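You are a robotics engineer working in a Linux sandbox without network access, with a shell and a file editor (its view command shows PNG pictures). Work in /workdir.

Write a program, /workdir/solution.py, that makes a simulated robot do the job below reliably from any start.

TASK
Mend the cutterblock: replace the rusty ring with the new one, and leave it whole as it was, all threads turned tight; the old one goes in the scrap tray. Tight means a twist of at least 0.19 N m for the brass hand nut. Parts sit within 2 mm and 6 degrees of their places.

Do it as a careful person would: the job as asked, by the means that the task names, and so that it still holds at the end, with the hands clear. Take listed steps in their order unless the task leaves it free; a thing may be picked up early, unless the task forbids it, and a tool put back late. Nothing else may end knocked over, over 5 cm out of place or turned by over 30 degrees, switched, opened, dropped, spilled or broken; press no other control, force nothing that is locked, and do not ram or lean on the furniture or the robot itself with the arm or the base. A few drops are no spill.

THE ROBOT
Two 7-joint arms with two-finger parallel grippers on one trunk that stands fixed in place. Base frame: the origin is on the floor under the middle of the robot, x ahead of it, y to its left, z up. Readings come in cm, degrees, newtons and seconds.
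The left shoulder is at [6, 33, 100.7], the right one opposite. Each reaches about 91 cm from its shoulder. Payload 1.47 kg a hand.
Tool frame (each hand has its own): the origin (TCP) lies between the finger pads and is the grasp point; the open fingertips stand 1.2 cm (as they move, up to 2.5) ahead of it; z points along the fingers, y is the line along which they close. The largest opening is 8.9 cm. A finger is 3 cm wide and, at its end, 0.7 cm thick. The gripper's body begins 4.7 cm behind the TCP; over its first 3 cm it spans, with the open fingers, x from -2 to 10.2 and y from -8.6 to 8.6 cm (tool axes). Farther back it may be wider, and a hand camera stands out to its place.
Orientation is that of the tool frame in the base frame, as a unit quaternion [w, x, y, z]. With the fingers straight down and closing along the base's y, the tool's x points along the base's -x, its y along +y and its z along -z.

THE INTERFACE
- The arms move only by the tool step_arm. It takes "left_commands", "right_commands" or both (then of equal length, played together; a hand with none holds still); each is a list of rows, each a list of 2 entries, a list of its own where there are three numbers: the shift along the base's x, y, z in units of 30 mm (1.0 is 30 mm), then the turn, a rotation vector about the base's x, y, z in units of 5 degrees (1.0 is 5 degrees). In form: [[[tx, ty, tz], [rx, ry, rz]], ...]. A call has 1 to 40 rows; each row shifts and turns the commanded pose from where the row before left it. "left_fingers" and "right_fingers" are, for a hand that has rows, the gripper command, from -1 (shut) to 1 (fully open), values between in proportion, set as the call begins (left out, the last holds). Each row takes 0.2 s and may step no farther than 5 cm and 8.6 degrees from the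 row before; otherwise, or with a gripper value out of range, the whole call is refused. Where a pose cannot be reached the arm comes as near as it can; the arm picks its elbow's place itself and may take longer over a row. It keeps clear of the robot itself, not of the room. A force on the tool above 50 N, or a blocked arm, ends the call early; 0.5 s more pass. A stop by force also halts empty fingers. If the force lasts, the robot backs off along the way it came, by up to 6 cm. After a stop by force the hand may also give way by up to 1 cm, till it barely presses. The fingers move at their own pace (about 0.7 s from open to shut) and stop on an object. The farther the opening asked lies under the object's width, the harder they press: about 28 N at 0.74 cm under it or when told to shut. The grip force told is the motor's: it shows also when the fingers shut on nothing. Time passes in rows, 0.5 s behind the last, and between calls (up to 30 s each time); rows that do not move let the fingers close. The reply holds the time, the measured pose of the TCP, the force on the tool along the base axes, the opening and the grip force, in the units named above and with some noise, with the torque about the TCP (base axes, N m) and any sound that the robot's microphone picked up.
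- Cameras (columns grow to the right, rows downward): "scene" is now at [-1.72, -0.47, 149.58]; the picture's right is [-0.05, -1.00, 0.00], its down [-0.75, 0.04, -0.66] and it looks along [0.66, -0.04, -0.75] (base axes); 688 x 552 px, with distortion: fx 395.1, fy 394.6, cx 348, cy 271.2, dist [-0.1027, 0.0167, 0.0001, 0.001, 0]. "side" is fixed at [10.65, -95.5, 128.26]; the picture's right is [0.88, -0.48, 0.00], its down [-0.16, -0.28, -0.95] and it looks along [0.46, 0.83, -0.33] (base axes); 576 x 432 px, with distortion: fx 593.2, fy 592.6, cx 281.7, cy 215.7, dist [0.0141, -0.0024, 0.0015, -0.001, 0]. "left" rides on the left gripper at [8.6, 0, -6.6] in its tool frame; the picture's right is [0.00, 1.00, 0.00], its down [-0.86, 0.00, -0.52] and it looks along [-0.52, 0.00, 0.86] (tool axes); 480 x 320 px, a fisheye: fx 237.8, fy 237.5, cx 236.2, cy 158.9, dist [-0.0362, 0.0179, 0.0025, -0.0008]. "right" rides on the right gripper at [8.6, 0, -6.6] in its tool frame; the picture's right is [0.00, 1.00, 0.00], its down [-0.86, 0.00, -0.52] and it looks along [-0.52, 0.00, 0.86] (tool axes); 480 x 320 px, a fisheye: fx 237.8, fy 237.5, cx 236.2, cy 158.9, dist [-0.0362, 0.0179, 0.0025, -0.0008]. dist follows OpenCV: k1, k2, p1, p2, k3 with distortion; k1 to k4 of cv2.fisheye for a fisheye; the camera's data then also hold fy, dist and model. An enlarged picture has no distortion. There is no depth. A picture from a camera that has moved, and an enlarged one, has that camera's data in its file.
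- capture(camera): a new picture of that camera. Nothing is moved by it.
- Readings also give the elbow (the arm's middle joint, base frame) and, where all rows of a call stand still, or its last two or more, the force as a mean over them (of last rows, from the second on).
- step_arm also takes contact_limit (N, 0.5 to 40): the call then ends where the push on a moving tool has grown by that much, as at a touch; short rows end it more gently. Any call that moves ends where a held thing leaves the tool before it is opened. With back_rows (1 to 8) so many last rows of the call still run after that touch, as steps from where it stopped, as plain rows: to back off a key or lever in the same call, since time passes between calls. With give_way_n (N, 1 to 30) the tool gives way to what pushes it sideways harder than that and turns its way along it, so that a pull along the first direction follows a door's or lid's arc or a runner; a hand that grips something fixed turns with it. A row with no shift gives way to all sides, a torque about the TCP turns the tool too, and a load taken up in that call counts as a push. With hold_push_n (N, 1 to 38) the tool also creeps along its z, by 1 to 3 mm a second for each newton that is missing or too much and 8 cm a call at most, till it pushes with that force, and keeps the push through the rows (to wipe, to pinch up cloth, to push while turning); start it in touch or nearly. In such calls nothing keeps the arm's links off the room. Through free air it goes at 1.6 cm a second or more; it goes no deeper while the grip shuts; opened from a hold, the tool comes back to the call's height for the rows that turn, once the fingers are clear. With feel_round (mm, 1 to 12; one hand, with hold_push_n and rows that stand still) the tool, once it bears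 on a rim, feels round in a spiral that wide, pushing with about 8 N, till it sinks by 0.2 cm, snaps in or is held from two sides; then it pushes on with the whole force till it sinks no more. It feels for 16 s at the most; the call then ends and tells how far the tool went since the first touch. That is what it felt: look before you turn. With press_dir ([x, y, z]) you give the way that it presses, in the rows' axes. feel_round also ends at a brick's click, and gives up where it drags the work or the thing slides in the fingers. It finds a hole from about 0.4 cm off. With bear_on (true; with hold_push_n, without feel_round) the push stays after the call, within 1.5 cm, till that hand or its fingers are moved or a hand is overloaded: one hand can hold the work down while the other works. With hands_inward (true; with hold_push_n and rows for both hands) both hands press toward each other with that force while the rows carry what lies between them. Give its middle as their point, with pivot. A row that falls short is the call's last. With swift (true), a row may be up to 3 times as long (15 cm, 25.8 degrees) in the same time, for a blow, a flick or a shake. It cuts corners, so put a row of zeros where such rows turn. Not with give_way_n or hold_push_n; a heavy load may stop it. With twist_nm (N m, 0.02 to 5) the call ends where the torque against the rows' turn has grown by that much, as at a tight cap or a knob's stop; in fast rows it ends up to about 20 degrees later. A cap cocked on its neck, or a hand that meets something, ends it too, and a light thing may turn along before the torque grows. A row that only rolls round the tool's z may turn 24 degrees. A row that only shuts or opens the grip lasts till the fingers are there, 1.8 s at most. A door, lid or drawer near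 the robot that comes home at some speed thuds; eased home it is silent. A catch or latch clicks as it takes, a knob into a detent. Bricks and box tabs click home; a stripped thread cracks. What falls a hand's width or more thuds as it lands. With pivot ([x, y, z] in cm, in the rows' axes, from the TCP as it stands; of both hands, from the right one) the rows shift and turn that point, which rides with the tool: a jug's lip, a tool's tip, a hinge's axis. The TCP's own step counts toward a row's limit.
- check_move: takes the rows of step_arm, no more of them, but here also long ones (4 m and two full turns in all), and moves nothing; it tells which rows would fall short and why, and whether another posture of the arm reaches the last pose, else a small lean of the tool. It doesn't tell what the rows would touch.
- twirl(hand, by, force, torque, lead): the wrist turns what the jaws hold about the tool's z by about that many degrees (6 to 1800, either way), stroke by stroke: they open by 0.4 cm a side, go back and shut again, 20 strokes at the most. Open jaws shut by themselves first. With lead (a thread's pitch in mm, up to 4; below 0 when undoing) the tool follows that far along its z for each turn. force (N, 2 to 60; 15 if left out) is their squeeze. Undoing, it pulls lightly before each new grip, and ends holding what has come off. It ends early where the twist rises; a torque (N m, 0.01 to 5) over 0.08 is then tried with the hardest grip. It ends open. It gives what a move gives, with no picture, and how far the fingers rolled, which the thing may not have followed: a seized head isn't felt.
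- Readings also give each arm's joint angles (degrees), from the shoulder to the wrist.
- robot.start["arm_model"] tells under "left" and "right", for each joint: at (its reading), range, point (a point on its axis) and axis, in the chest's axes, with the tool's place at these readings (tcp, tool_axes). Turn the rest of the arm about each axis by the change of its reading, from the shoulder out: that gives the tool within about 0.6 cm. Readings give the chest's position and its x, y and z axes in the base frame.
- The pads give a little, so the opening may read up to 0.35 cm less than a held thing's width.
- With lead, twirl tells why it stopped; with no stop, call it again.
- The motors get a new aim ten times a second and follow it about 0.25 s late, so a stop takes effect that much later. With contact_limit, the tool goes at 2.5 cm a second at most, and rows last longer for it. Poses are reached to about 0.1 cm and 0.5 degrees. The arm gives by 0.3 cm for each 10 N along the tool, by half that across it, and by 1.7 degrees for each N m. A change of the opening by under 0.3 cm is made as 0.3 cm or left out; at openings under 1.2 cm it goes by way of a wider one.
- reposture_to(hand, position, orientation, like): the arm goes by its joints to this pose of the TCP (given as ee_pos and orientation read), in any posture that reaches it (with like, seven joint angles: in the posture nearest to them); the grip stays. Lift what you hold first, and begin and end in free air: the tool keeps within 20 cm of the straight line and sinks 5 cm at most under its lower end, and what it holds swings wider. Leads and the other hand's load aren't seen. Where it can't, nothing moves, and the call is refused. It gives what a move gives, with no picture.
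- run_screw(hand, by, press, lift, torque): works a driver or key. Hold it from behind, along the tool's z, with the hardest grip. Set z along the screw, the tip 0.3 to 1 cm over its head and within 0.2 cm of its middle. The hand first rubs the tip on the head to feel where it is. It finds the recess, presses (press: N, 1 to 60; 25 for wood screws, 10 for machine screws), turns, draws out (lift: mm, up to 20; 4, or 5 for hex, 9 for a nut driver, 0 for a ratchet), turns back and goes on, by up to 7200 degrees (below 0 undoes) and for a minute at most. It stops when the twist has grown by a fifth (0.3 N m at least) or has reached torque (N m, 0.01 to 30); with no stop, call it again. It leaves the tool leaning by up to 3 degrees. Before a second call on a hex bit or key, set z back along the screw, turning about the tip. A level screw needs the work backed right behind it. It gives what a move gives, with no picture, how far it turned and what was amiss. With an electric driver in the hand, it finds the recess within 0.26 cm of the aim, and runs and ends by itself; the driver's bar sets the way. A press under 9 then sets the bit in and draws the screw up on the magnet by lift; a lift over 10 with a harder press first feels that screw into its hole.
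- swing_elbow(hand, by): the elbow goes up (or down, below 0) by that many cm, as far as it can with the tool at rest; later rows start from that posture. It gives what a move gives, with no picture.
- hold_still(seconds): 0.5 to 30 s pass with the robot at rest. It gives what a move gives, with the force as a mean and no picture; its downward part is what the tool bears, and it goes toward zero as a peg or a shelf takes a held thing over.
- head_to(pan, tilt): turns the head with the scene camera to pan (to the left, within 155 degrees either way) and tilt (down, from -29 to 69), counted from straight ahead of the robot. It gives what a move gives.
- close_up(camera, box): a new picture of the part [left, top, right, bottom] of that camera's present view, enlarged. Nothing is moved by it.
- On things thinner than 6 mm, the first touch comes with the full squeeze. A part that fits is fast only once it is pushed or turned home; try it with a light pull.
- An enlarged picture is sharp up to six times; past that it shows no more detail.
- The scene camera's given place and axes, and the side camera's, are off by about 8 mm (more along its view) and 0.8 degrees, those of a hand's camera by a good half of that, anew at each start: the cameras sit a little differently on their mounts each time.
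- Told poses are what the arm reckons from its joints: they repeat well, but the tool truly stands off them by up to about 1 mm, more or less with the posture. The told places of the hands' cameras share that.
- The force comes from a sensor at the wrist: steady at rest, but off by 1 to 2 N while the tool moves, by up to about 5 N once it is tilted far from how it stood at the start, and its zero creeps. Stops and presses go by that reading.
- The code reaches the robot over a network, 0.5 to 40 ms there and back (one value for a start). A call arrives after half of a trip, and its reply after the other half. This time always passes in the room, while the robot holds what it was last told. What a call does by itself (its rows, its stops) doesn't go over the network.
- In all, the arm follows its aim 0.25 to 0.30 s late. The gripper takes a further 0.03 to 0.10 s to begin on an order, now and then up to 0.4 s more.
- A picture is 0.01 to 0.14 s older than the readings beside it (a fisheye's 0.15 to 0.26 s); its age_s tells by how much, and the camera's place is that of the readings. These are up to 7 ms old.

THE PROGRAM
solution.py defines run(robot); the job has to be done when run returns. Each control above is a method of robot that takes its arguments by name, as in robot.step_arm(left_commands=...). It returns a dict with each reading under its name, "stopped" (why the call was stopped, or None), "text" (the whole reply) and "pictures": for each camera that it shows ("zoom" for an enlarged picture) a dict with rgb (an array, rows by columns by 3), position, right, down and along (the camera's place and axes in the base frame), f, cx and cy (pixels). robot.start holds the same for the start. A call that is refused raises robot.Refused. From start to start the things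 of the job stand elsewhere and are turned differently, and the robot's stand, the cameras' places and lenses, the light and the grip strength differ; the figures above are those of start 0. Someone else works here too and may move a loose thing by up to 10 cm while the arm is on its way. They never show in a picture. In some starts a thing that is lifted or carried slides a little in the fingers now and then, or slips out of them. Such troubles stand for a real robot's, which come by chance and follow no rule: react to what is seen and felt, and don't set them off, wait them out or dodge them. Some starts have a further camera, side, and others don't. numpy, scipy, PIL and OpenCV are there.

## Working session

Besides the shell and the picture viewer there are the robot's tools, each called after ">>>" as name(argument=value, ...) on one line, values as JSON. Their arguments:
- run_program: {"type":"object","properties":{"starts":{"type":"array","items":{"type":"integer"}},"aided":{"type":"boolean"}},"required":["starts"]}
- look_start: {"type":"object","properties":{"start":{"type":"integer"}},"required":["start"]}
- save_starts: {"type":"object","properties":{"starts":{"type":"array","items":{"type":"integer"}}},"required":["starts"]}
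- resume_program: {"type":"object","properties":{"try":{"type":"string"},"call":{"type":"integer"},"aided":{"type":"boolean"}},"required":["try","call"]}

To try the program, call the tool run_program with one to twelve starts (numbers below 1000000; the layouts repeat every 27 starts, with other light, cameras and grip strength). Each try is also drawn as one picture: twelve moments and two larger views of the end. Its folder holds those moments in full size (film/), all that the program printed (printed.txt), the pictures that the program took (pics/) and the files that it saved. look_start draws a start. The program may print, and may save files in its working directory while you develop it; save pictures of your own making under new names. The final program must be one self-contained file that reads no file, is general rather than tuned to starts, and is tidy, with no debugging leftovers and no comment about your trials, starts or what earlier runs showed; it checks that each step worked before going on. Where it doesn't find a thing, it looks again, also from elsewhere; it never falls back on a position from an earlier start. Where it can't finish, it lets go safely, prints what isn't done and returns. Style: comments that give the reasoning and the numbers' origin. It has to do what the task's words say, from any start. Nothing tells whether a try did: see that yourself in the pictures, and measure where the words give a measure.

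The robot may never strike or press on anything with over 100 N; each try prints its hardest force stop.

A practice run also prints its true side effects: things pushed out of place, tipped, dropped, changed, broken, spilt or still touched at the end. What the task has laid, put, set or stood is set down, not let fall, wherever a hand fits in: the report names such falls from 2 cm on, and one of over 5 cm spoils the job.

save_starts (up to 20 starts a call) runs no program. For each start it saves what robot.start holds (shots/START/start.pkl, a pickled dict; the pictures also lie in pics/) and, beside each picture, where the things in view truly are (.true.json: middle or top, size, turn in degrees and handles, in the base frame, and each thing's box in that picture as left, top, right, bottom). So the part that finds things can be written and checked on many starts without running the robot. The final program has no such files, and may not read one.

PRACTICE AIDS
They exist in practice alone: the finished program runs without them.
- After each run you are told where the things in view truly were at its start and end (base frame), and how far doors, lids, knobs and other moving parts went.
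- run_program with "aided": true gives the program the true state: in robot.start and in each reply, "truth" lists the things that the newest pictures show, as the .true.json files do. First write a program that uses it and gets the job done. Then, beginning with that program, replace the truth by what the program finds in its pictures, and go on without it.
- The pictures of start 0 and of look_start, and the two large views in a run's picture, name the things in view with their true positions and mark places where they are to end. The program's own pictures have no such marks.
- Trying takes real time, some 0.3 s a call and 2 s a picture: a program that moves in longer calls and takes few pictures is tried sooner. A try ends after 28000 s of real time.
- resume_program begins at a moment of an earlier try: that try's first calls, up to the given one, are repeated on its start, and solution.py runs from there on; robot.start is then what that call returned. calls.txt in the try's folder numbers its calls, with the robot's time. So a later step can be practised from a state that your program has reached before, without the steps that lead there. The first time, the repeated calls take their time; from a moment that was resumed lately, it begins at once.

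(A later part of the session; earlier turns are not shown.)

```bash
cd /workdir && cat src/c_vision.py src/d_finding.py
```

```text
# ---------------------------------------------------------------- pictures

BENCH, GREY, BRASS, RUST, RED, GLARE = range(6)


class View:
    """A picture together with its camera's pose (x right, y down, z along the view)."""

    def __init__(self, picture, correction=None):
        self.data = picture
        self.rgb = picture["rgb"]
        axes = np.column_stack([picture["right"], picture["down"], picture["along"]])
        self.told = Pose(picture["position"], Rotation.from_matrix(axes).as_matrix())
        self.correct(correction)
        self.focal = np.array([picture["f"], picture.get("fy", picture["f"])])
        self.centre = np.array([picture["cx"], picture["cy"]])
        # Logarithms make contrast independent of exposure and colour cast;
        # the 12 keeps the grain of black parts from counting as edges.
        self.log = np.log(self.rgb.astype(np.float32) + 12)
        self.slopes = {}
        self.bench_tone = np.zeros(3)
        self.free = np.pad(np.ones(np.array(self.rgb.shape[:2]) - 6, np.uint8), 3)     # the pixels that count

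    def correct(self, correction):
        self.camera = self.told if correction is None else self.told @ correction

    def project(self, points):
        q = (np.asarray(points, float) - self.camera.p) @ self.camera.R
        xy, z, k = q[..., :2], q[..., 2:], self.data.get("dist")
        if self.data.get("model") == "fisheye":
            r = np.linalg.norm(xy, axis=-1, keepdims=True) + 1e-9
            t = np.arctan2(r, z)
            s = t * t
            xy = xy / r * t * (1 + s * (k[0] + s * (k[1] + s * (k[2] + s * k[3]))))
        else:
            xy = xy / np.maximum(z, 1e-3)
            if k is not None:
                s = np.minimum((xy * xy).sum(-1, keepdims=True), 2.0)
                tangential = np.array([k[3], k[2]])
                xy = (xy * (1 + s * (k[0] + s * (k[1] + s * k[4])) + 2 * (xy @ tangential)[..., None])
                      + s * tangential)
        return xy * self.focal + self.centre

    def leave_out(self, points):
        """Leaves out the part of the picture that these points span, with 8 pixels to spare."""
        hull = cv2.convexHull(self.project(points).astype(np.int32))
        cv2.fillConvexPoly(self.free, hull, 0)
        cv2.polylines(self.free, [hull], True, 0, 16)

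    def contains(self, uv):
        pixel = np.clip(uv, 0, np.array(self.free.shape[::-1]) - 1).astype(int)
        return self.free[pixel[..., 1], pixel[..., 0]] > 0

    def shows(self, points):
        """Which points are in the picture, short of a fisheye's dark corners and of the fingers."""
        return self.contains(self.project(points)) & (unit(points - self.camera.p) @ self.camera.axis > 0.55)

    def pixels_per_cm(self, point):
        return self.focal[0] / np.linalg.norm(point - self.camera.p)

    @staticmethod
    def sample(image, uv):
        shape, flat_uv = uv.shape[:-1], uv.reshape(-1, 2).astype(np.float32)
        n = len(flat_uv)
        grid = np.pad(flat_uv, ((0, -n % 1024), (0, 0))).reshape(-1, 1024, 2)   # remap wants a 2-D map
        out = cv2.remap(image, grid, None, cv2.INTER_LINEAR, borderMode=cv2.BORDER_REPLICATE)
        return out.reshape(grid.shape[0] * 1024, -1)[:n].reshape(shape + image.shape[2:])

    def tones(self, blur):
        """Per pixel: brightness, redness and blueness, all as logarithms."""
        r, g, b = cv2.split(cv2.GaussianBlur(self.log, (0, 0), blur))
        return cv2.merge([(r + 2 * g + b) / 4, r - g, b - g])

    def tones_at(self, points):
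        return self.sample(self.tones(1.0), self.project(points))

    def learn_bench(self, points):
        """Takes the bench's tone from points of which most lie on it."""
        self.bench_tone = np.median(self.tones_at(points[self.shows(points)]), 0)

    def colours(self, points):
        """Names the colour at each point, judged against the green bench in the same light."""
        bright, red, blue = np.moveaxis(self.tones_at(points) - self.bench_tone, -1, 0)
        # Shadows and the stand's plate are darker and greener, but never redder.
        bench = (np.hypot(np.maximum(red, 0), blue) < 0.06) & (bright > -0.7) & (bright < 0.45)
        # Grey is 0.06 redder and 0.10 bluer than the bench. Seen from grey, the
        # tray and the bearing's seal lie at 8 degrees, rust at 30 and brass at 69.
        red, blue = red - 0.06, blue - 0.10
        hue = np.degrees(np.arctan2(-blue, red))
        grey = (np.hypot(red, blue) < 0.13) | (hue < -30) | (hue > 95)
        glare = self.sample(self.rgb, self.project(points)).min(-1) > 215     # bare metal mirrors the lamps
        return np.select([bench, glare, grey, hue > 50, hue > 17], [BENCH, GLARE, GREY, BRASS, RUST], RED)

    def slope(self, blur):
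        """The structure tensor (xx, xy, yy), scaled so that a step of 1 in tone gives 1."""
        blur = round(2 * blur) / 2
        if blur not in self.slopes:
            tones = self.tones(blur) * np.float32([1, 2, 1.5])   # hue steps are small but telling
            scale = np.sqrt(2 * np.pi * (blur * blur + 1)) / 8
            gx, gy = (cv2.Sobel(tones, cv2.CV_32F, i, 1 - i, scale=scale) for i in (1, 0))
            self.slopes[blur] = cv2.merge([(gx * gx).sum(2), (gx * gy).sum(2), (gy * gy).sum(2)])
        return self.slopes[blur]

    def edge_strength(self, uv, normal, blur):
        """How strongly the tone steps across the given normals, less its change along the edge."""
        t = self.sample(self.slope(blur), uv)
        nx, ny = normal[..., 0], normal[..., 1]
        across = np.maximum(t[..., 0] * nx * nx + 2 * t[..., 1] * nx * ny + t[..., 2] * ny * ny, 0)
        along = np.maximum(t[..., 0] + t[..., 2] - across, 0)
        return np.maximum(np.sqrt(across) - 1.5 * np.sqrt(along), 0)


def hidden_by(blockers, eye, points):
    """Which points lie behind one of the blockers, each (pose, radius, lowest z, highest z)."""
    hidden = np.zeros(points.shape[:-1], bool)
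    for pose, radius, low, high in blockers:
        a, b = pose.inverse().apply(eye), pose.inverse().apply(points)
        d = b - a
        dz = np.where(np.abs(d[..., 2]) < 1e-6, 1e-6, d[..., 2])
        t0, t1 = (low - a[2]) / dz, (high - a[2]) / dz
        t0, t1 = np.maximum(np.minimum(t0, t1), 0), np.minimum(np.maximum(t0, t1), 0.995)
        t = np.clip(-(d[..., :2] @ a[:2]) / ((d[..., :2] ** 2).sum(-1) + 1e-9), t0, t1)
        hidden |= (t0 < t1) & (np.linalg.norm(a[:2] + t[..., None] * d[..., :2], axis=-1) < radius)
    return hidden


def outline(view, shape, places, axes, blockers=(), stride=1):
    """For many poses of a shape: its edge points' pixels, normals and weights (0 if unseen)."""
    rows = shape.rows[::stride]
    points, tangents, first, second = (rows[:, i:i + 3] @ axes.transpose(0, 2, 1) for i in (0, 3, 6, 9))
    points = points + places[:, None]
    sight = unit(view.camera.p - points)
    first, second = (first * sight).sum(-1), (second * sight).sum(-1)
    facing = np.where(rows[:, 13] > 0, np.minimum(first, second), np.maximum(first, second))
    uv = view.project(points)
    along = unit(view.project(points + 0.02 * tangents) - uv)
    seen = view.contains(uv) & ~hidden_by(blockers, view.camera.p, points)
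    weight = rows[:, 12] * seen * np.clip((facing - 0.05) / 0.15, 0, 1)
    return uv, np.stack([-along[..., 1], along[..., 0]], -1), weight


def tally(view, shape, places, axes, blur_cm, blockers=(), stride=1):
    """For many poses: the weight of the shape's edges that the picture shows, and of all that it should."""
    hit, total = np.zeros(len(places)), np.zeros(len(places))
    blur = np.clip(blur_cm * view.pixels_per_cm(places[0]), 1, 8)
    for i in range(0, len(places), 1500):
        part = slice(i, i + 1500)
        uv, normal, weight = outline(view, shape, places[part], axes[part], blockers, stride)
        s = view.edge_strength(uv, normal, blur) ** 2
        hit[part] = (weight * s / (s + 0.07 ** 2)).sum(1)    # a step of 7 % counts half
        total[part] = weight.sum(1)
    return hit, total


def match(view, shape, places, axes, blur_cm, blockers=(), stride=1):
    """For many poses: the share (0 to 1) of the shape's visible edges that the picture shows."""
    hit, total = tally(view, shape, places, axes, blur_cm, blockers, stride)
    # A pose that shows only a few edges must not win on those few.
    return hit / np.maximum(total, 0.22 * shape.rows[::stride, 12].sum())


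def score(view, shape, pose, blockers=()):
    return float(match(view, shape, pose.p[None], pose.R[None], 0.02, blockers)[0])


def evidence(view, shape, places, axes, blur_cm, blockers=(), expected=0.5):
    """Edges found beyond the share expected. Unlike a share, it prefers the pose that explains more."""
    hit, total = tally(view, shape, places, axes, blur_cm, blockers)
    return hit - expected * total


def trace(view, shape, pose, reach_cm, blockers=()):
    """Looks for the true edge beside each model point; gives points, pixels, normals, weights."""
    uv, normal, weight = (a[0] for a in outline(view, shape, pose.p[None], pose.R[None], blockers))
    keep = weight > 0
    uv, normal, weight, points = uv[keep], normal[keep], weight[keep], shape.rows[keep, :3]
    if not keep.any():
        return points, uv, normal, weight
    scale = view.pixels_per_cm(pose.p)
    reach = max(2.5, reach_cm * scale)
    steps = np.linspace(-reach, reach, 25)
    s = view.edge_strength(uv[:, None] + steps[:, None] * normal[:, None], normal[:, None],
                           np.clip(0.02 * scale, 1, 3))
    # Of several edges the nearer is likelier, unless it is much fainter.
    peak = (s[:, 1:-1] >= s[:, :-2]) & (s[:, 1:-1] >= s[:, 2:])
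    merit = peak * s[:, 1:-1] / (s[:, 1:-1] + 0.1) * np.exp(-(steps[1:-1] / reach) ** 2)
    k, i = merit.argmax(1) + 1, np.arange(len(s))
    a, b, c = s[i, k - 1], s[i, k], s[i, k + 1]
    shift = steps[k] + (steps[1] - steps[0]) * np.clip((c - a) / (2 * (2 * b - a - c) + 1e-9), -1, 1)
    weight = weight * (merit.max(1) > 0) * b * b / (b * b + 0.07 ** 2)
    return points, uv + shift[:, None] * normal, normal, weight


def misfit(view, pose, traced):
    """Weighted distances (cm) of the model's edges from the traced ones."""
    points, uv, normal, weight = traced
    gap = ((view.project(pose.apply(points)) - uv) * normal).sum(1) / view.pixels_per_cm(pose.p)
    return gap, weight


def nudged(pose, x):
    """The pose shifted by x[:3] cm and turned by x[3:] degrees, both in its own axes."""
    return pose @ Pose(x[:3], from_rotvec(x[3:]))


def refine(view, shape, pose, doubt, blockers=(), reaches=(0.2, 0.12, 0.07, 0.05)):
    """Pulls a roughly right pose onto the edges.

    doubt holds the uncertainty of each of the part's six freedoms (cm and
    degrees, in its own axes); a 0 keeps that freedom fixed.
    """
    free = np.flatnonzero(np.array(doubt) > 0)
    doubt = np.array(doubt, float)[free]
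    for reach in reaches:
        traced = trace(view, shape, pose, reach, blockers)
        for _ in range(3):
            gap, weight = misfit(view, pose, traced)
            weight = weight / (1 + (gap / (reach / 3)) ** 2) ** 2
            J = np.column_stack([(misfit(view, nudged(pose, np.eye(6)[k] * 0.01), traced)[0] - gap) / 0.01
                                 for k in free])
            # An edge point is good to about 0.5 mm, given that neighbours err alike.
            x = np.zeros(6)
            x[free] = np.linalg.solve(J.T @ (J * weight[:, None]) + np.diag((0.05 / doubt) ** 2),
                                      -J.T @ (gap * weight))
            pose = nudged(pose, x)
    return pose

# What is in doubt about a pose: x, y, z (cm), the two tilts and the turn (degrees).
ON_A_PLANE = (1, 1, 0, 0, 0, 5)
LEVEL = (1, 1, 1, 0, 0, 5)
ANYHOW = (1, 1, 1, 10, 10, 5)


def best_apart(places, merits, count, gap):
    """Indices of the best few places that lie at least the gap apart from each other."""
    merits, chosen = np.array(merits, float), []
    while len(chosen) < count and np.isfinite(merits).any():
        chosen.append(int(merits.argmax()))
        merits[np.linalg.norm(places - places[chosen[-1]], axis=1) < gap] = -np.inf
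    return chosen


def best_spin(view, shape, pose, blockers):
    """Tries every turn about the part's own axis, in steps that move its rim by under 1.5 mm.

    Where no mark is in sight, all turns tie and the given one stays. Little is expected of
    the marks: else a turn that hides a faint dog behind the spindle would beat the true one.
    """
    axes = np.array([pose.spun(a).R for a in np.arange(0, shape.period or 1, 3.0)])
    merits = evidence(view, shape.marks, np.tile(pose.p, (len(axes), 1)), axes, 0.05, blockers, expected=0.3)
    return Pose(pose.p, axes[merits.argmax()])


def best_shift(view, shape, pose, blockers):
    """Tries the places close by with all edges: the round ones alone may settle on a neighbouring rim."""
    places = pose.p + lattice(span(0.4, 0.08), span(0.4, 0.08), [0])
    merits = evidence(view, shape, places, np.tile(pose.R, (len(places), 1, 1)), 0.04, blockers)
    return Pose(places[merits.argmax()], pose.R)


def around(view, point, reach, heights=(0,)):
    """Places to try near a point.

    Other heights lie along the line of sight: they change the size of an
    outline, not its place in the picture.
    """
    step = np.clip(reach / 10, 0.14, 0.3)
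    sight = point - view.camera.p
    sideways = lattice(span(reach, step), span(reach, step), [0])
    return np.vstack([point + sideways + sight * h / sight[2] for h in heights]), step


def fit(view, shape, places, step, axes, doubt, blockers=(), either_face=False):
    """The best pose of a disc among the places (step apart) and axes, refined, and its score.

    Only the round edges count at first, so that the turn needn't be known.
    """
    places, axes = np.repeat(places, len(axes), 0), np.tile(axes, (len(places), 1, 1))
    merits = match(view, shape.rough, places, axes, 0.55 * step, blockers)
    found = []
    # Tilting a part by a radian counts like shifting it by 2 cm.
    for i in best_apart(np.hstack([places, 2 * axes[:, :, 2]]), merits, 3, 0.6):
        # Seen nearly along its axis, a disc that is free to tilt may settle on
        # the wrong rim, so it is also tried with its tilt held.
        for free in {doubt, doubt[:3] + (0, 0) + doubt[5:]}:
            rough = refine(view, shape.rough, Pose(places[i], axes[i]), free[:5] + (0,), blockers, (2 * step, step))
            for pose in (rough, rough.flipped())[:1 + either_face]:
                pose = best_shift(view, shape, best_spin(view, shape, pose, blockers), blockers)
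                found.append(refine(view, shape, pose, free, blockers))
    pose = max(found, key=lambda pose: evidence(view, shape, pose.p[None], pose.R[None], 0.02, blockers))
    # A ring's cutters repeat every 90 degrees, and its dogs tell the rest only once its place is exact.
    pose = best_spin(view, shape, best_shift(view, shape, pose, blockers), blockers)
    pose = refine(view, shape, pose, doubt, blockers, (0.07, 0.05))
    return pose, score(view, shape, pose, blockers)


def fit_box(view, shape, centre, reach, blockers=()):
    """The pose of a box that stands on the bench near the centre, and its score."""
    places = centre + lattice(span(reach, 0.4), span(reach, 0.4), [0])
    axes = np.array([turn(UP, a) for a in range(0, 180, 4)])
    places, axes = np.repeat(places, len(axes), 0), np.tile(axes, (len(places), 1, 1))
    i = match(view, shape, places, axes, 0.25, blockers, stride=2).argmax()
    pose = refine(view, shape, Pose(places[i], axes[i]), ON_A_PLANE, blockers, (0.5, 0.3, 0.2))
    return pose, score(view, shape, pose, blockers)


def calibrate(sightings, height=None):
    """The hand camera's true place on its mount, from the nut seen from several sides.

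    Each sighting is a view and the nut's pose as it appears in it. The mount
    is right when all of them agree on one nut. No view of a tool that points
    down tells the camera's height from the nut's; a felt height settles that.
    """
    yaw = sightings[0][1].yaw
    middle = np.mean([pose.p for _, pose in sightings], 0)
    traces = [trace(view, NUT, pose.spun(wrap(yaw - pose.yaw) - wrap(yaw - pose.yaw, NUT.period)), 0.07)
              for view, pose in sightings]

    def unpack(x):
        return Pose(x[:3], from_rotvec(x[3:6])), level(middle + x[6:9], yaw + x[9])

    def residuals(x):
        mount, nut = unpack(x)
        out = [x[:3] / 0.6, x[3:6] / 0.5]       # how far the mount is said to be off: cm, degrees
        if height is not None:
            out.append([(nut.p[2] - height) / 0.01])
        for (view, _), traced in zip(sightings, traces):
            view.correct(mount)
            gap, weight = misfit(view, nut, traced)
            out.append(gap * np.sqrt(weight) / 0.1)
        return np.concatenate(out)

    return unpack(least_squares(residuals, np.zeros(10)).x)
```

```bash
cd /workdir && cat src/e_bench.py; cat dev/wrapper.py dev/build.py dev/e_jam.py dev/verdict.py dev/stats.py; ls runs | tail -30
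```

```text
# ---------------------------------------------------------------- the bench

CELL = 0.5              # a map of all that the working arm can reach, and a little more
XS, YS = np.arange(30, 115, CELL), np.arange(-50, 80, CELL)
CELLS = lattice(XS, YS, [0]).reshape(len(XS), len(YS), 3)


def cells(cm):
    return int(round(cm / CELL))


def cell_of(points):
    index = np.rint((points[..., :2] - CELLS[0, 0, :2]) / CELL).astype(int)
    return np.clip(index[..., 0], 0, len(XS) - 1), np.clip(index[..., 1], 0, len(YS) - 1)


def peaks(values, least):
    """The cells at which a map has its highest local maxima, best first."""
    top = (values == ndimage.maximum_filter(values, cells(4))) & (values > least)
    return CELLS[top][best_apart(CELLS[top], values[top], 12, 3)]


def wider_than(mask, cm):
    """The pieces of a mask in which a disc of that diameter fits."""
    core = ndimage.distance_transform_edt(mask) > cells(cm / 2)
    return ndimage.distance_transform_edt(~core) <= cells(cm / 2 + 1) if core.any() else core


class Part:
    """One piece of the cutterblock. Its pose is None while it is held or not found."""

    def __init__(self, name, shape, colours, pose=None):
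        self.name, self.shape, self.colours, self.pose = name, shape, colours, pose
        self.last_seen = None

    @property
    def solid(self):
        return self.pose, self.shape.radius, -self.shape.below, self.shape.above

    def height_when_resting(self, axis):
        """How high the origin is over a flat support, with the part's z along the axis."""
        s, upright = self.shape, axis[2]
        rim = s.radius * np.sqrt(max(0.0, 1 - upright ** 2)) + s.half * abs(upright)
        return max(rim, s.below * upright, -s.above * upright)

    def shares(self, view, pose):
        """How much of the face that the view shows has each colour.

        At 1.7 cm from the axis lies the bearing's seal, and plain metal on the others.
        """
        face = np.sign(pose.axis @ (view.camera.p - pose.p)) * self.shape.half
        found = view.colours(pose.apply(heading(np.arange(0, 360, 10.0)) * 1.7 + UP * face))
        return np.bincount(found, minlength=6) / len(found)

    def has_its_colour(self, view, pose):
        return self.shares(view, pose)[list(self.colours)].sum() > 0.4


class Bench:
    """What is known of the bench and of the things on it."""

    def __init__(self):
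        self.z = 74.0           # a usual bench; its true height follows from touching the nut
        self.stand = None       # the spindle's foot, at bench height, turned like its plate
        self.base = None        # the uppermost part on the spindle that is not being worked on
        self.tray = None
        self.parts = []         # the parts that are not beneath the base
        self.bare = np.zeros(CELLS.shape[:2], bool)
        self.to_tall = np.full(CELLS.shape[:2], np.inf)     # how far each cell is from what may be tall

    def column(self):
        """The stack up to the base part, and the spindle, as things that hide others."""
        top = self.base.pose.p[2] + self.base.shape.half - self.z
        return [(self.stand, RING.radius, 0, top), (self.stand, 0.95, 0, SPINDLE_TOP)]

    def spindle(self):
        return [(self.stand, 0.9, 0, SPINDLE_SHOULDER), (self.stand, 0.65, 0, SPINDLE_TOP)]

    def lying(self, without=None):
        return [part for part in self.parts if part.pose is not None and part is not without]

    def note(self, view):
        """Brings the map up to date from a wide view."""
        points = at_height(CELLS, self.z)
        solids = self.column() + [part.solid for part in self.lying()]
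        widened = [(pose, radius + 0.8, low, high + 0.8) for pose, radius, low, high in solids]
        seen = view.shows(points) & ~hidden_by(widened, view.camera.p, points)
        bare = ndimage.median_filter(view.colours(points) == BENCH, 3)
        self.bare = np.where(seen, bare, self.bare)
        # Whatever covers 16 cm of bench across and is none of the job's things
        # may be tall: the leaflet on its easel, other kit, or a corner never seen.
        covered = ~self.bare & np.maximum.accumulate(self.top_mask(), 0)
        if self.tray is not None:
            covered &= self.outside_tray(points) > 1
        tall = covered & wider_than(covered, 16)
        self.to_tall = ndimage.distance_transform_edt(~tall) * CELL if tall.any() else np.full(tall.shape, np.inf)

    def top_mask(self):
        """The bare cells that hang together: green specks on the leaflet or the floor are left out."""
        labels, _ = ndimage.label(ndimage.binary_opening(self.bare, iterations=cells(1)))
        sizes = np.bincount(labels.ravel())
        return (labels > 0) & (sizes[labels] > cells(12) ** 2)

    def outside_tray(self, points):
        """How far the points are outside the tray's outer wall; below 0 inside."""
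        return (np.abs(self.tray.inverse().apply(points)[..., :2]) - TRAY_HALF).max(-1)

    def height_under(self, points, margin, without=None):
        """The top of whatever stands under each point, with all things widened by the margin."""
        things = [(self.to_tall[cell_of(points)], self.z + 35)]
        if self.stand is not None:
            off_plate = np.abs(self.stand.inverse().apply(points)[:, :2]).max(1) - PLATE_HALF
            things += [(off_plate, self.z + PLATE_TOP)]
            things += [(apart(points, self.stand.p) - radius, self.z + top) for _, radius, _, top in self.column()]
        things += [(apart(points, part.pose.p) - part.shape.radius,
                    part.pose.p[2] + part.height_when_resting(-part.pose.axis)) for part in self.lying(without)]
        if self.tray is not None:
            outside = self.outside_tray(points)
            things += [(outside, self.z + TRAY_FLOOR), (np.abs(outside + TRAY_WALL) - TRAY_WALL, self.z + TRAY_TOP)]
        return np.max([np.where(distance < margin, top, self.z) for distance, top in things], 0)

    def room(self):
        """For each cell, how far it is to the nearest thing or to the bench's edge."""
        room = ndimage.distance_transform_edt(self.top_mask()) * CELL
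        room = np.minimum(room, apart(CELLS, self.stand.p) - PLATE_HALF * 1.42)
        for part in self.lying():
            room = np.minimum(room, apart(CELLS, part.pose.p) - part.shape.radius)
        return room if self.tray is None else np.minimum(room, self.outside_tray(CELLS))

    def likely_stands(self, view):
        """Places with a brass disc on a grey column on a green plate, all full size, best first."""
        points = at_height(CELLS, self.z)

        def share(offsets, kind):
            return (view.colours(points[:, :, None] + offsets) == kind).mean(-1)

        circle = heading(np.arange(0, 360, 45.0))
        across = unit(np.cross(view.camera.axis, UP))
        nut = np.vstack([circle * 1.6 + UP * NUT_TOP, circle * 1.6 + UP * (NUT_TOP - 1)])
        beside_nut = lattice([-3.5, 3.5], [NUT_TOP - 1, NUT_TOP]) @ [across, UP]
        column = lattice([-2, 0, 2], [3, 5, 7, 9]) @ [across, UP]
        beside_column = lattice([-4.5, 4.5], [-2, 1, 4]) @ [across, UP]
        merit = ((share(nut, BRASS) - share(beside_nut, BRASS)) * view.shows(points)
                 * np.maximum(share(column, GREY) + share(beside_column, BENCH) - 1, 0))
        return at_height(peaks(ndimage.gaussian_filter(merit, 1), 0.15), self.z)

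    def likely_trays(self, view):
        """The middles of red patches of about the tray's size."""
        points = at_height(CELLS, self.z + TRAY_TOP / 2)
        red = (view.colours(points) == RED) & view.shows(points)
        return at_height(peaks(ndimage.gaussian_filter(red.astype(float), cells(4.5)), 0.3), self.z)

    def likely_parts(self, view):
        """The middles of patches of a part's size that are neither bench nor tray nor the stack."""
        points = at_height(CELLS, self.z + 1.2)
        widened = [(pose, radius + 0.3, low, high + 0.3) for pose, radius, low, high in self.column()]
        found = view.colours(points)
        odd = (found != BENCH) & view.shows(points) & ~hidden_by(widened, view.camera.p, points)
        if self.tray is not None:
            odd &= (found != RED) | (self.outside_tray(points) > 2)
        large = wider_than(odd, 8)
        # A flat part gives 0.55 or more here, one on its edge about 0.35, the corner of a large thing less.
        merit = (ndimage.gaussian_filter((odd & ~large) * 1.0, cells(1.5))
                 - ndimage.gaussian_filter(large * 1.0, cells(3)))
        on_bench = ndimage.distance_transform_edt(~self.top_mask()) * CELL < 8
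        return at_height(peaks(merit * on_bench, 0.25), self.z + 1.2)

# ================= development wrapper =================
import time as _time, pickle as _pickle, traceback as _tb, builtins as _bi, base64 as _b64, zlib as _zl
_LOG=open('log.txt','w'); _S=dict(order=[],n=0,t=0,truth=None,pic=None,fits=[],job=None,cpu=0,notes=[])
np.set_printoptions(precision=2,suppress=True,linewidth=250)
def log(*a): _bi.print(*a,file=_LOG); _LOG.flush()
def print(*a): log('!!!!',*a); _S['notes'].append('[%d %.0fs] '%(_S['n'],_S['t'])+' '.join(str(x) for x in a))
class _Robot:
    def __init__(s,r): s.r=r; s.start=r.start; s.Refused=r.Refused
    def __getattr__(s,name):
        f=getattr(s.r,name)
        def call(**k):
            _S['n']+=1
            try: rep=f(**k)
            except s.r.Refused as e:
                log(_S['n'],name,'REFUSED',e); raise
            _S['t']=rep.get('time_s',_S['t'])
            if rep.get('truth') and rep.get('pictures'): _S['truth']=rep['truth']
            if name in('capture','close_up'):
                _S['pic']=_S['n']; _S['order'].append(_S['n']); open('order.txt','w').write(repr(_S['order'])); log('   #%d'%_S['n'],name,k.get('camera'),np.round(k.get('box',[])))
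            elif name=='check_move':
                if 'would fall short' in ' '.join(rep): log('   #%d check_move SHORT'%_S['n'],rep['text'][:200].replace('\n',' | '))
            elif name!='hold_still' and 'left_ee_pos' in rep:
                o={a:(round(b,2) if isinstance(b,float) else b) for a,b in k.items() if 'commands' not in a and a not in('position','orientation','like','hand')}
                log('   #%d %.0fs'%(_S['n'],_S['t']),name if name!='step_arm' else len(k.get('left_commands',[])),o or '',rep['left_ee_pos'],'F',rep['left_ft_force'],'T',rep['left_wrist_torque'],'w',rep['left_gripper_width'],'J',[int(j) for j in rep['left_joint angles']],('STOP '+rep['stopped']) if rep['stopped'] else '',*[(a,b) for a,b in rep.items() if 'sound' in a or 'heard' in a or 'microphone' in a])
            return rep
        return call
_NAMES={id(RING):'ring',id(COLLAR):'collar',id(BEARING):'bearing',id(NUT):'nut'}
def _true(shape,pose):
    n=_NAMES[id(shape)]; T=[t for t in _S['truth'] or [] if 'centre' in t and t['name'].split()[-1]==n]
    if not T: return None
    off=pose.axis*{'ring':0.2,'nut':-0.25}.get(n,0)
    t=min(T,key=lambda t:np.linalg.norm(t['centre']-off-pose.p))
    return t,pose.p+off-t['centre'],wrap(pose.yaw+(SLOT_ANGLE if n=='ring' else 0)-t['yaw'],shape.period or 1e-3)
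_fit=fit; _View=View.__init__
def _vinit(s,p,c=None): _View(s,p,c); s.number=_S['pic']
View.__init__=_vinit
def fit(v,shape,places,step,axes,doubt,blockers=(),either_face=False):
    t0=_time.process_time(); pose,q=_fit(v,shape,places,step,axes,doubt,blockers,either_face); tr=_true(shape,pose); who=_tb.extract_stack()[-2].name
    log('      fit',who,_NAMES[id(shape)],'q %.2f'%q,pose.p,'yaw %.1f tilt %.1f'%(pose.yaw,pose.tilt),*(('| err',tr[1],'yaw %.1f'%tr[2],'true tilt',tr[0]['tilt'],tr[0]['name']) if tr else ()),'(%.1fs)'%(_time.process_time()-t0))
    tool=_S['job'].arm.pose
    _S['fits'].append(dict(pic=v.number,data={k:x for k,x in v.data.items() if k!='rgb'},camera=(v.camera.p,v.camera.R),shape=_NAMES[id(shape)],pose=(pose.p,pose.R),q=q,who=who,truth=tr and tr[0],tool=(tool.p,tool.R),tone=v.bench_tone,blockers=[((b[0].p,b[0].R),)+tuple(b[1:]) for b in blockers]))
    return pose,q
_fit_box=fit_box
def fit_box(view,shape,centre,reach,blockers=()):
    pose,q=_fit_box(view,shape,centre,reach,blockers); log('      fit_box q %.2f'%q,pose.p,'yaw %.0f'%pose.yaw,[(t.get('top'),t['yaw']) for t in _S['truth'] or [] if 'tray' in t['name'] and 'top' in t] if shape is TRAY else 'plate'); return pose,q
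def _trace(cls,name):
    f=getattr(cls,name)
    def g(s,*a,**k):
        log(name.upper(),*[x.name if isinstance(x,Part) else x for x in a if isinstance(x,(Part,int,float,tuple))],'(cpu %.0f)'%_time.process_time())
        return f(s,*a,**k)
    setattr(cls,name,g)
for _n in 'survey find find_tray unscrew park pick set_down scrap put_on line_up start_thread tighten back_off'.split():
    if hasattr(Job,_n): _trace(Job,_n)
def _dump(job):
    sh={id(RING):'RING',id(COLLAR):'COLLAR',id(BEARING):'BEARING',id(NUT):'NUT'}
    import io
    class P(_pickle.Pickler):
        def persistent_id(s,o):
            if id(o) in sh: return sh[id(o)]
            if isinstance(o,_Robot): return 'robot'
            if isinstance(o,type) and globals().get(o.__name__) is o and o.__module__==Job.__module__: return o.__name__
    b=io.BytesIO(); lens=job.eye.lens; keep=lens.log; lens.log=None; rgb=lens.rgb; lens.rgb=lens.data['rgb']=np.zeros_like(rgb)
    P(b,2).dump(job); lens.log=keep; return _zl.compress(b.getvalue())
def _undump(blob,robot):
    import io
    class U(_pickle.Unpickler):
        def persistent_load(s,i): return robot if i=='robot' else globals()[i]
    return U(io.BytesIO(_zl.decompress(blob))).load()
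_persist=Job.persist
def _p(s,step,*a):
    s.args=a; open('state_%03d.bin'%_S['n'],'wb').write(_dump(s)); log('== state',_S['n']); return _persist(s,step,*a)
Job.persist=_p
_init=Job.__init__
def _i(s,r): _init(s,r); _S['job']=s
Job.__init__=_i
_run=run
def run(robot):
    t0=_time.time(); r=_Robot(robot)
    try:
        if 'STATE' in globals():
            _S['n']=STATE_CALL; job=_S['job']=_undump(_b64.b64decode(STATE),r); job.arm.rest(); experiment(job)
        elif 'experiment' in globals(): experiment(Job(r))
        else: _run(r)
    except Exception:
        log(_tb.format_exc()); _S['notes'].append(_tb.format_exc()[-500:])
    _pickle.dump(_S['fits'],open('fits.pkl','wb'))
    for n in _S['notes']: _bi.print(n[:500])
    _bi.print('calls',_S['n'],'robot %.0f s real %.0f s cpu %.0f s'%(_S['t'],_time.time()-t0,_time.process_time()))
"""build.py [final] | [experiment.py [run call]]"""
import glob,sys,base64
s=''.join(open(f).read()+('' if i==-1 else '\n') for i,f in enumerate(sorted(glob.glob('/workdir/src/[a-z]_*.py'))))
import re
s=re.sub(r'\n{4,}','\n\n\n',s).rstrip()+'\n'
s=re.sub(r'\n+# -------','\n\n\n# -------',s)
a=sys.argv[1:]
if a!=['final']:
    s+=open('/workdir/dev/wrapper.py').read()
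    if a: s+='\n'+open(a[0]).read()
    if len(a)>1: s+='\nSTATE_CALL=%d\nSTATE=%r\n'%(int(a[2]),base64.b64encode(open('/workdir/runs/%s/state_%03d.bin'%(a[1],int(a[2])),'rb').read()))
open('/workdir/solution.py','w').write(s); compile(s,'solution.py','exec'); print(len(s.splitlines()),'lines')
def experiment(job):
    nut=job.args[0]; nut.pose=level([69.58,16.92,89.44],-170.4); a=job.arm
    job.round_nut(nut,180); idle=a.torque[2]
    def series(deg,n,most=0.3):
        T=[]
        for i in range(n):
            a.roll(deg); T.append('%.2f'%(a.torque[2]-idle))
            if abs(a.torque[2]-idle)>most: break
        print(deg,' '.join(T),a.pose.p)
    series(2,6); series(-3,8); series(-15,4); series(3,4); series(15,6)
    print(job.thread_holds(),a.pose.p)
"""verdict.py run-prefix : notes and extremes from the logs"""
import sys,glob,re,os
for pre in sys.argv[1:]:
  for d in sorted(glob.glob(f'/workdir/runs/{pre}*')):
    if not os.path.exists(d+'/log.txt'): continue
    L=open(d+'/log.txt').read()
    F=[(max(abs(float(x)) for x in m[2].split(',')),int(m[1])) for m in re.finditer(r'#(\d+) .*? F \[([^\]]+)\]',L)]
    J=[(int(m[2].split(',')[3]),int(m[1])) for m in re.finditer(r'#(\d+) .*? J \[([^\]]+)\]',L)]
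    print(os.path.basename(d),'Fmax',max(F),'elbow',min(J),'dogs',len(re.findall("twist_nm': 0.15",L)),'feel',len(re.findall('feel_round',L)),'short',L.count('SHORT'),'refused',L.count('REFUSED'),'finds',len(re.findall('^FIND ',L,re.M)))
"""stats.py runprefix... : fit quality and errors against the truth"""
import sys,collections
exec(open('/workdir/dev/views.py').read().split("if __name__")[0])
S=collections.defaultdict(list)
for pre in sys.argv[1:]:
  for d in sorted(glob.glob(f'/workdir/runs/{pre}*')):
    run=os.path.basename(d)
    try: F=fits(run)
    except Exception: continue
    for f in F:
        t=f['truth']
        if not t: continue
        p=Pose(*f['pose']); e=p.p+p.axis*{'ring':0.2,'nut':-0.25}.get(f['shape'],0)-t['centre']
        dt=abs(p.tilt-t['tilt']); dt=min(dt,abs(180-p.tilt-t['tilt'])) if f['shape']=='bearing' else dt
        dy=wrap(p.yaw+(SLOT_ANGLE if f['shape']=='ring' else 0)-t['yaw'],SH[f['shape']].period or 1e-3) if t['tilt']<3 else 0
        ok=np.linalg.norm(e)<(2 if f['who']=='measure_stand' else 0.7 if f['who']=='examine' else 0.4) and dt<4 and (abs(dy)<2.5 or f['shape']=='collar')
        if ok: S[f['who'],f['shape']].append([f['q'],*np.abs(e),dt,abs(dy)])
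        elif f['q']>0.5: print('WRONG',run,f['pic'],f['who'],f['shape'],'q %.2f'%f['q'],e,'tilt %.0f/%.0f'%(p.tilt,t['tilt']),'dy %.1f'%dy)
        if ok and f['q']<0.68: print('LOW',run,f['pic'],f['who'],f['shape'],'q %.2f'%f['q'])
for k in sorted(S):
    a=np.array(S[k]); print('%-16s %-8s n=%3d q min %.2f med %.2f'%(*k,len(a),a[:,0].min(),np.median(a[:,0])),'max err',a[:,1:].max(0))
022_start1
023_start1
024_start1
025_start1
026_start1
027_start13
027_start15
027_start17
027_start18
027_start19
027_start2
027_start21
027_start22
027_start23
027_start24
027_start25
027_start26
028_start26
028_start30
028_start36
028_start41
028_start43
028_start47
028_start52
028_start54
028_start58
028_start63
028_start71
028_start73
029_start47
```

```bash
cd /workdir && cat runs/029_start47/printed.txt; cut -c1-230 runs/029_start47/log.txt | head -60; echo; for s in 41 47 71; do echo == $s; cat runs/028_start$s/printed.txt; done
```

```text
[46 162s] 2 -0.04 -0.40 [69.61 16.98 91.29]
[54 168s] -3 0.06 0.06 0.06 0.07 0.06 0.08 0.07 0.07 [69.61 16.94 91.27]
[58 171s] -15 0.07 0.07 0.08 0.05 [69.52 16.89 91.22]
[62 174s] 3 -0.01 -0.01 -0.02 0.00 [69.53 16.9  91.22]
[68 179s] 15 0.04 -0.02 -0.02 -0.03 0.00 0.01 [69.62 16.98 91.27]
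[69 181s] False [69.59 16.85 91.89]
calls 69 robot 181 s real 96 s cpu 2 s
   #33 149s 6 {'left_fingers': 0.24} [69.59, 16.87, 94.77] F [-0.1, -0.2, -0.1] T [0.05, -0.02, -0.01] w 5.47 J [29, 42, -25, 62, 17, 78, 125] 
   #35 close_up left [180. 122. 289. 231.]
      fit inspect nut q 0.94 [69.58 16.91 89.41] yaw -170.5 tilt 0.4 | err [ 0.08 -0.09 -0.04] yaw -0.5 true tilt 0 brass hand nut (0.5s)
   #37 152s 2  [69.56, 16.96, 94.76] F [-0.2, -0.3, 0.1] T [0.04, -0.03, -0.01] w 5.47 J [29, 42, -25, 62, 17, 78, 125] 
   #38 154s 9 {'contact_limit': 6} [69.6, 16.94, 91.17] F [-0.2, -0.1, 0.1] T [0.01, -0.02, 0.0] w 5.47 J [29, 43, -25, 67, 17, 73, 124] 
   #39 155s 1 {'left_fingers': 0.24} [69.61, 16.96, 91.22] F [-0.3, 0.0, 0.3] T [0.0, -0.04, 0.0] w 5.47 J [29, 43, -25, 67, 17, 73, 124] 
   #40 156s 6  [69.51, 16.96, 91.27] F [-0.2, -0.4, 0.1] T [0.06, -0.04, 0.0] w 5.47 J [15, 40, -1, 68, 0, 71, 0] 
   #42 close_up left [168. 147. 302. 281.]
      fit inspect nut q 0.96 [69.52 16.93 89.43] yaw -170.4 tilt 0.2 | err [ 0.02 -0.07 -0.02] yaw -0.4 true tilt 0 brass hand nut (0.5s)
   #43 159s 2  [69.51, 16.86, 91.23] F [-0.3, -0.1, -0.1] T [0.01, -0.06, 0.0] w 5.47 J [14, 40, -1, 68, 1, 71, 0] 
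   #44 160s 1 {'left_fingers': -1.0} [69.57, 16.99, 91.29] F [-1.3, 2.0, 1.8] T [0.02, 0.01, -0.03] w 4.15 J [14, 40, -1, 68, 0, 71, 0] 
   #45 161s 1  [69.57, 16.99, 91.29] F [-1.3, 2.4, 1.6] T [0.01, 0.0, -0.07] w 4.15 J [15, 40, -1, 68, 1, 71, 1] 
   #46 162s 1  [69.61, 16.98, 91.29] F [0.1, 2.1, 1.7] T [0.13, -0.02, -0.43] w 4.2 J [15, 40, -1, 68, 1, 71, 2] 
!!!! 2 -0.04 -0.40 [69.61 16.98 91.29]
   #47 163s 1  [69.62, 16.97, 91.29] F [1.1, 2.1, 1.3] T [0.03, 0.04, 0.03] w 4.2 J [15, 40, -1, 67, 0, 71, 0] 
   #48 164s 1  [69.62, 16.97, 91.28] F [-1.9, 2.2, 2.4] T [0.02, 0.0, 0.03] w 4.2 J [14, 41, 0, 67, 0, 71, -2] 
   #49 164s 1  [69.62, 16.96, 91.28] F [-1.9, 2.6, 2.0] T [-0.03, 0.01, 0.03] w 4.2 J [14, 41, 0, 67, 0, 71, -5] 
   #50 165s 1  [69.62, 16.96, 91.28] F [-1.9, 2.2, 2.0] T [-0.01, 0.0, 0.04] w 4.2 J [14, 41, 0, 67, 0, 71, -7] 
   #51 166s 1  [69.62, 16.95, 91.28] F [-2.1, 2.1, 1.8] T [0.02, 0.0, 0.03] w 4.2 J [13, 41, 0, 67, 0, 72, -10] 
   #52 167s 1  [69.62, 16.95, 91.28] F [-1.8, 2.4, 2.2] T [0.03, 0.02, 0.05] w 4.2 J [13, 41, 1, 67, 0, 72, -13] 
   #53 168s 1  [69.61, 16.94, 91.27] F [-1.8, 2.6, 1.9] T [0.01, 0.02, 0.04] w 4.2 J [13, 41, 1, 67, -1, 72, -16] 
   #54 168s 1  [69.61, 16.94, 91.27] F [-2.1, 2.3, 2.1] T [-0.02, -0.01, 0.04] w 4.2 J [12, 41, 2, 67, -1, 72, -19] 
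!!!! -3 0.06 0.06 0.06 0.07 0.06 0.08 0.07 0.07 [69.61 16.94 91.27]
   #55 169s 1  [69.61, 16.93, 91.26] F [-1.4, 2.0, 0.7] T [0.04, -0.05, 0.04] w 4.2 J [11, 41, 5, 67, -3, 72, -33] 
   #56 170s 1  [69.58, 16.92, 91.26] F [-1.5, 2.3, 0.6] T [0.02, -0.03, 0.04] w 4.2 J [9, 41, 7, 67, -5, 72, -47] 
   #57 171s 1  [69.56, 16.91, 91.25] F [-1.6, 1.5, 0.1] T [0.11, -0.27, 0.05] w 4.2 J [7, 41, 10, 67, -7, 72, -61] 
   #58 171s 1  [69.52, 16.89, 91.22] F [-2.6, 1.0, 0.0] T [0.06, -0.3, 0.02] w 4.2 J [6, 41, 12, 67, -9, 72, -75] 
!!!! -15 0.07 0.07 0.08 0.05 [69.52 16.89 91.22]
   #59 172s 1  [69.52, 16.9, 91.22] F [-0.2, 0.3, -0.4] T [0.04, -0.01, -0.04] w 4.2 J [6, 41, 12, 67, -8, 72, -72] 
   #60 173s 1  [69.52, 16.9, 91.22] F [-0.1, 0.0, -0.1] T [0.03, -0.03, -0.04] w 4.2 J [6, 41, 11, 67, -8, 72, -70] 
   #61 174s 1  [69.53, 16.9, 91.22] F [0.3, -0.1, -0.3] T [0.03, 0.02, -0.05] w 4.2 J [7, 41, 11, 67, -7, 72, -67] 
   #62 174s 1  [69.53, 16.9, 91.22] F [0.0, 0.1, -0.1] T [0.02, -0.03, -0.03] w 4.2 J [7, 41, 11, 67, -7, 72, -64] 
!!!! 3 -0.01 -0.01 -0.02 0.00 [69.53 16.9  91.22]
   #63 175s 1  [69.56, 16.91, 91.23] F [-0.3, 1.5, -0.1] T [-0.01, 0.0, 0.01] w 4.2 J [8, 41, 8, 67, -5, 71, -50] 
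   #64 176s 1  [69.59, 16.93, 91.24] F [-0.7, 2.2, 0.1] T [0.05, -0.02, -0.05] w 4.2 J [10, 41, 5, 67, -3, 71, -36] 
   #65 177s 1  [69.61, 16.95, 91.25] F [-0.4, 2.2, 0.0] T [0.08, 0.02, -0.05] w 4.2 J [12, 40, 3, 67, -2, 71, -22] 
   #66 178s 1  [69.62, 16.98, 91.26] F [-1.2, 2.7, 1.1] T [0.01, 0.03, -0.06] w 4.2 J [13, 40, 0, 67, 0, 71, -8] 
   #67 179s 1  [69.6, 16.96, 91.26] F [0.0, 2.7, 1.2] T [0.05, 0.02, -0.03] w 4.2 J [15, 40, -1, 68, 1, 71, 6] 
   #68 179s 1  [69.62, 16.98, 91.27] F [0.8, 2.6, 0.2] T [0.11, -0.06, -0.02] w 4.2 J [16, 40, -4, 67, 3, 71, 20] 
!!!! 15 0.04 -0.02 -0.02 -0.03 0.00 0.01 [69.62 16.98 91.27]
   #69 181s 6 {'contact_limit': 6} [69.59, 16.85, 91.89] F [-0.3, -0.3, -1.6] T [0.04, -0.05, 0.0] w 4.2 J [16, 40, -4, 66, 3, 73, 20] 
!!!! False [69.59 16.85 91.89]

== 41
[285 440s] Trying again: the nut didn't take the thread
[291 454s] Trying again: the arm fell short
[292 455s] Trying again: there is no clear way for the hand
[293 456s] While backing off, the nut slipped out of the fingers
[294 459s] Trying again: the arm fell short
[379 592s] The cutterblock is mended.
calls 379 robot 592 s real 1099 s cpu 51 s
== 47
[92 144s] Trying again: the nut caught on something
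[395 619s] The cutterblock is mended.
calls 395 robot 619 s real 1120 s cpu 56 s
== 71
[288 448s] Trying again: the nut didn't take the thread
[354 563s] The cutterblock is mended.
calls 354 robot 563 s real 1083 s cpu 48 s
```

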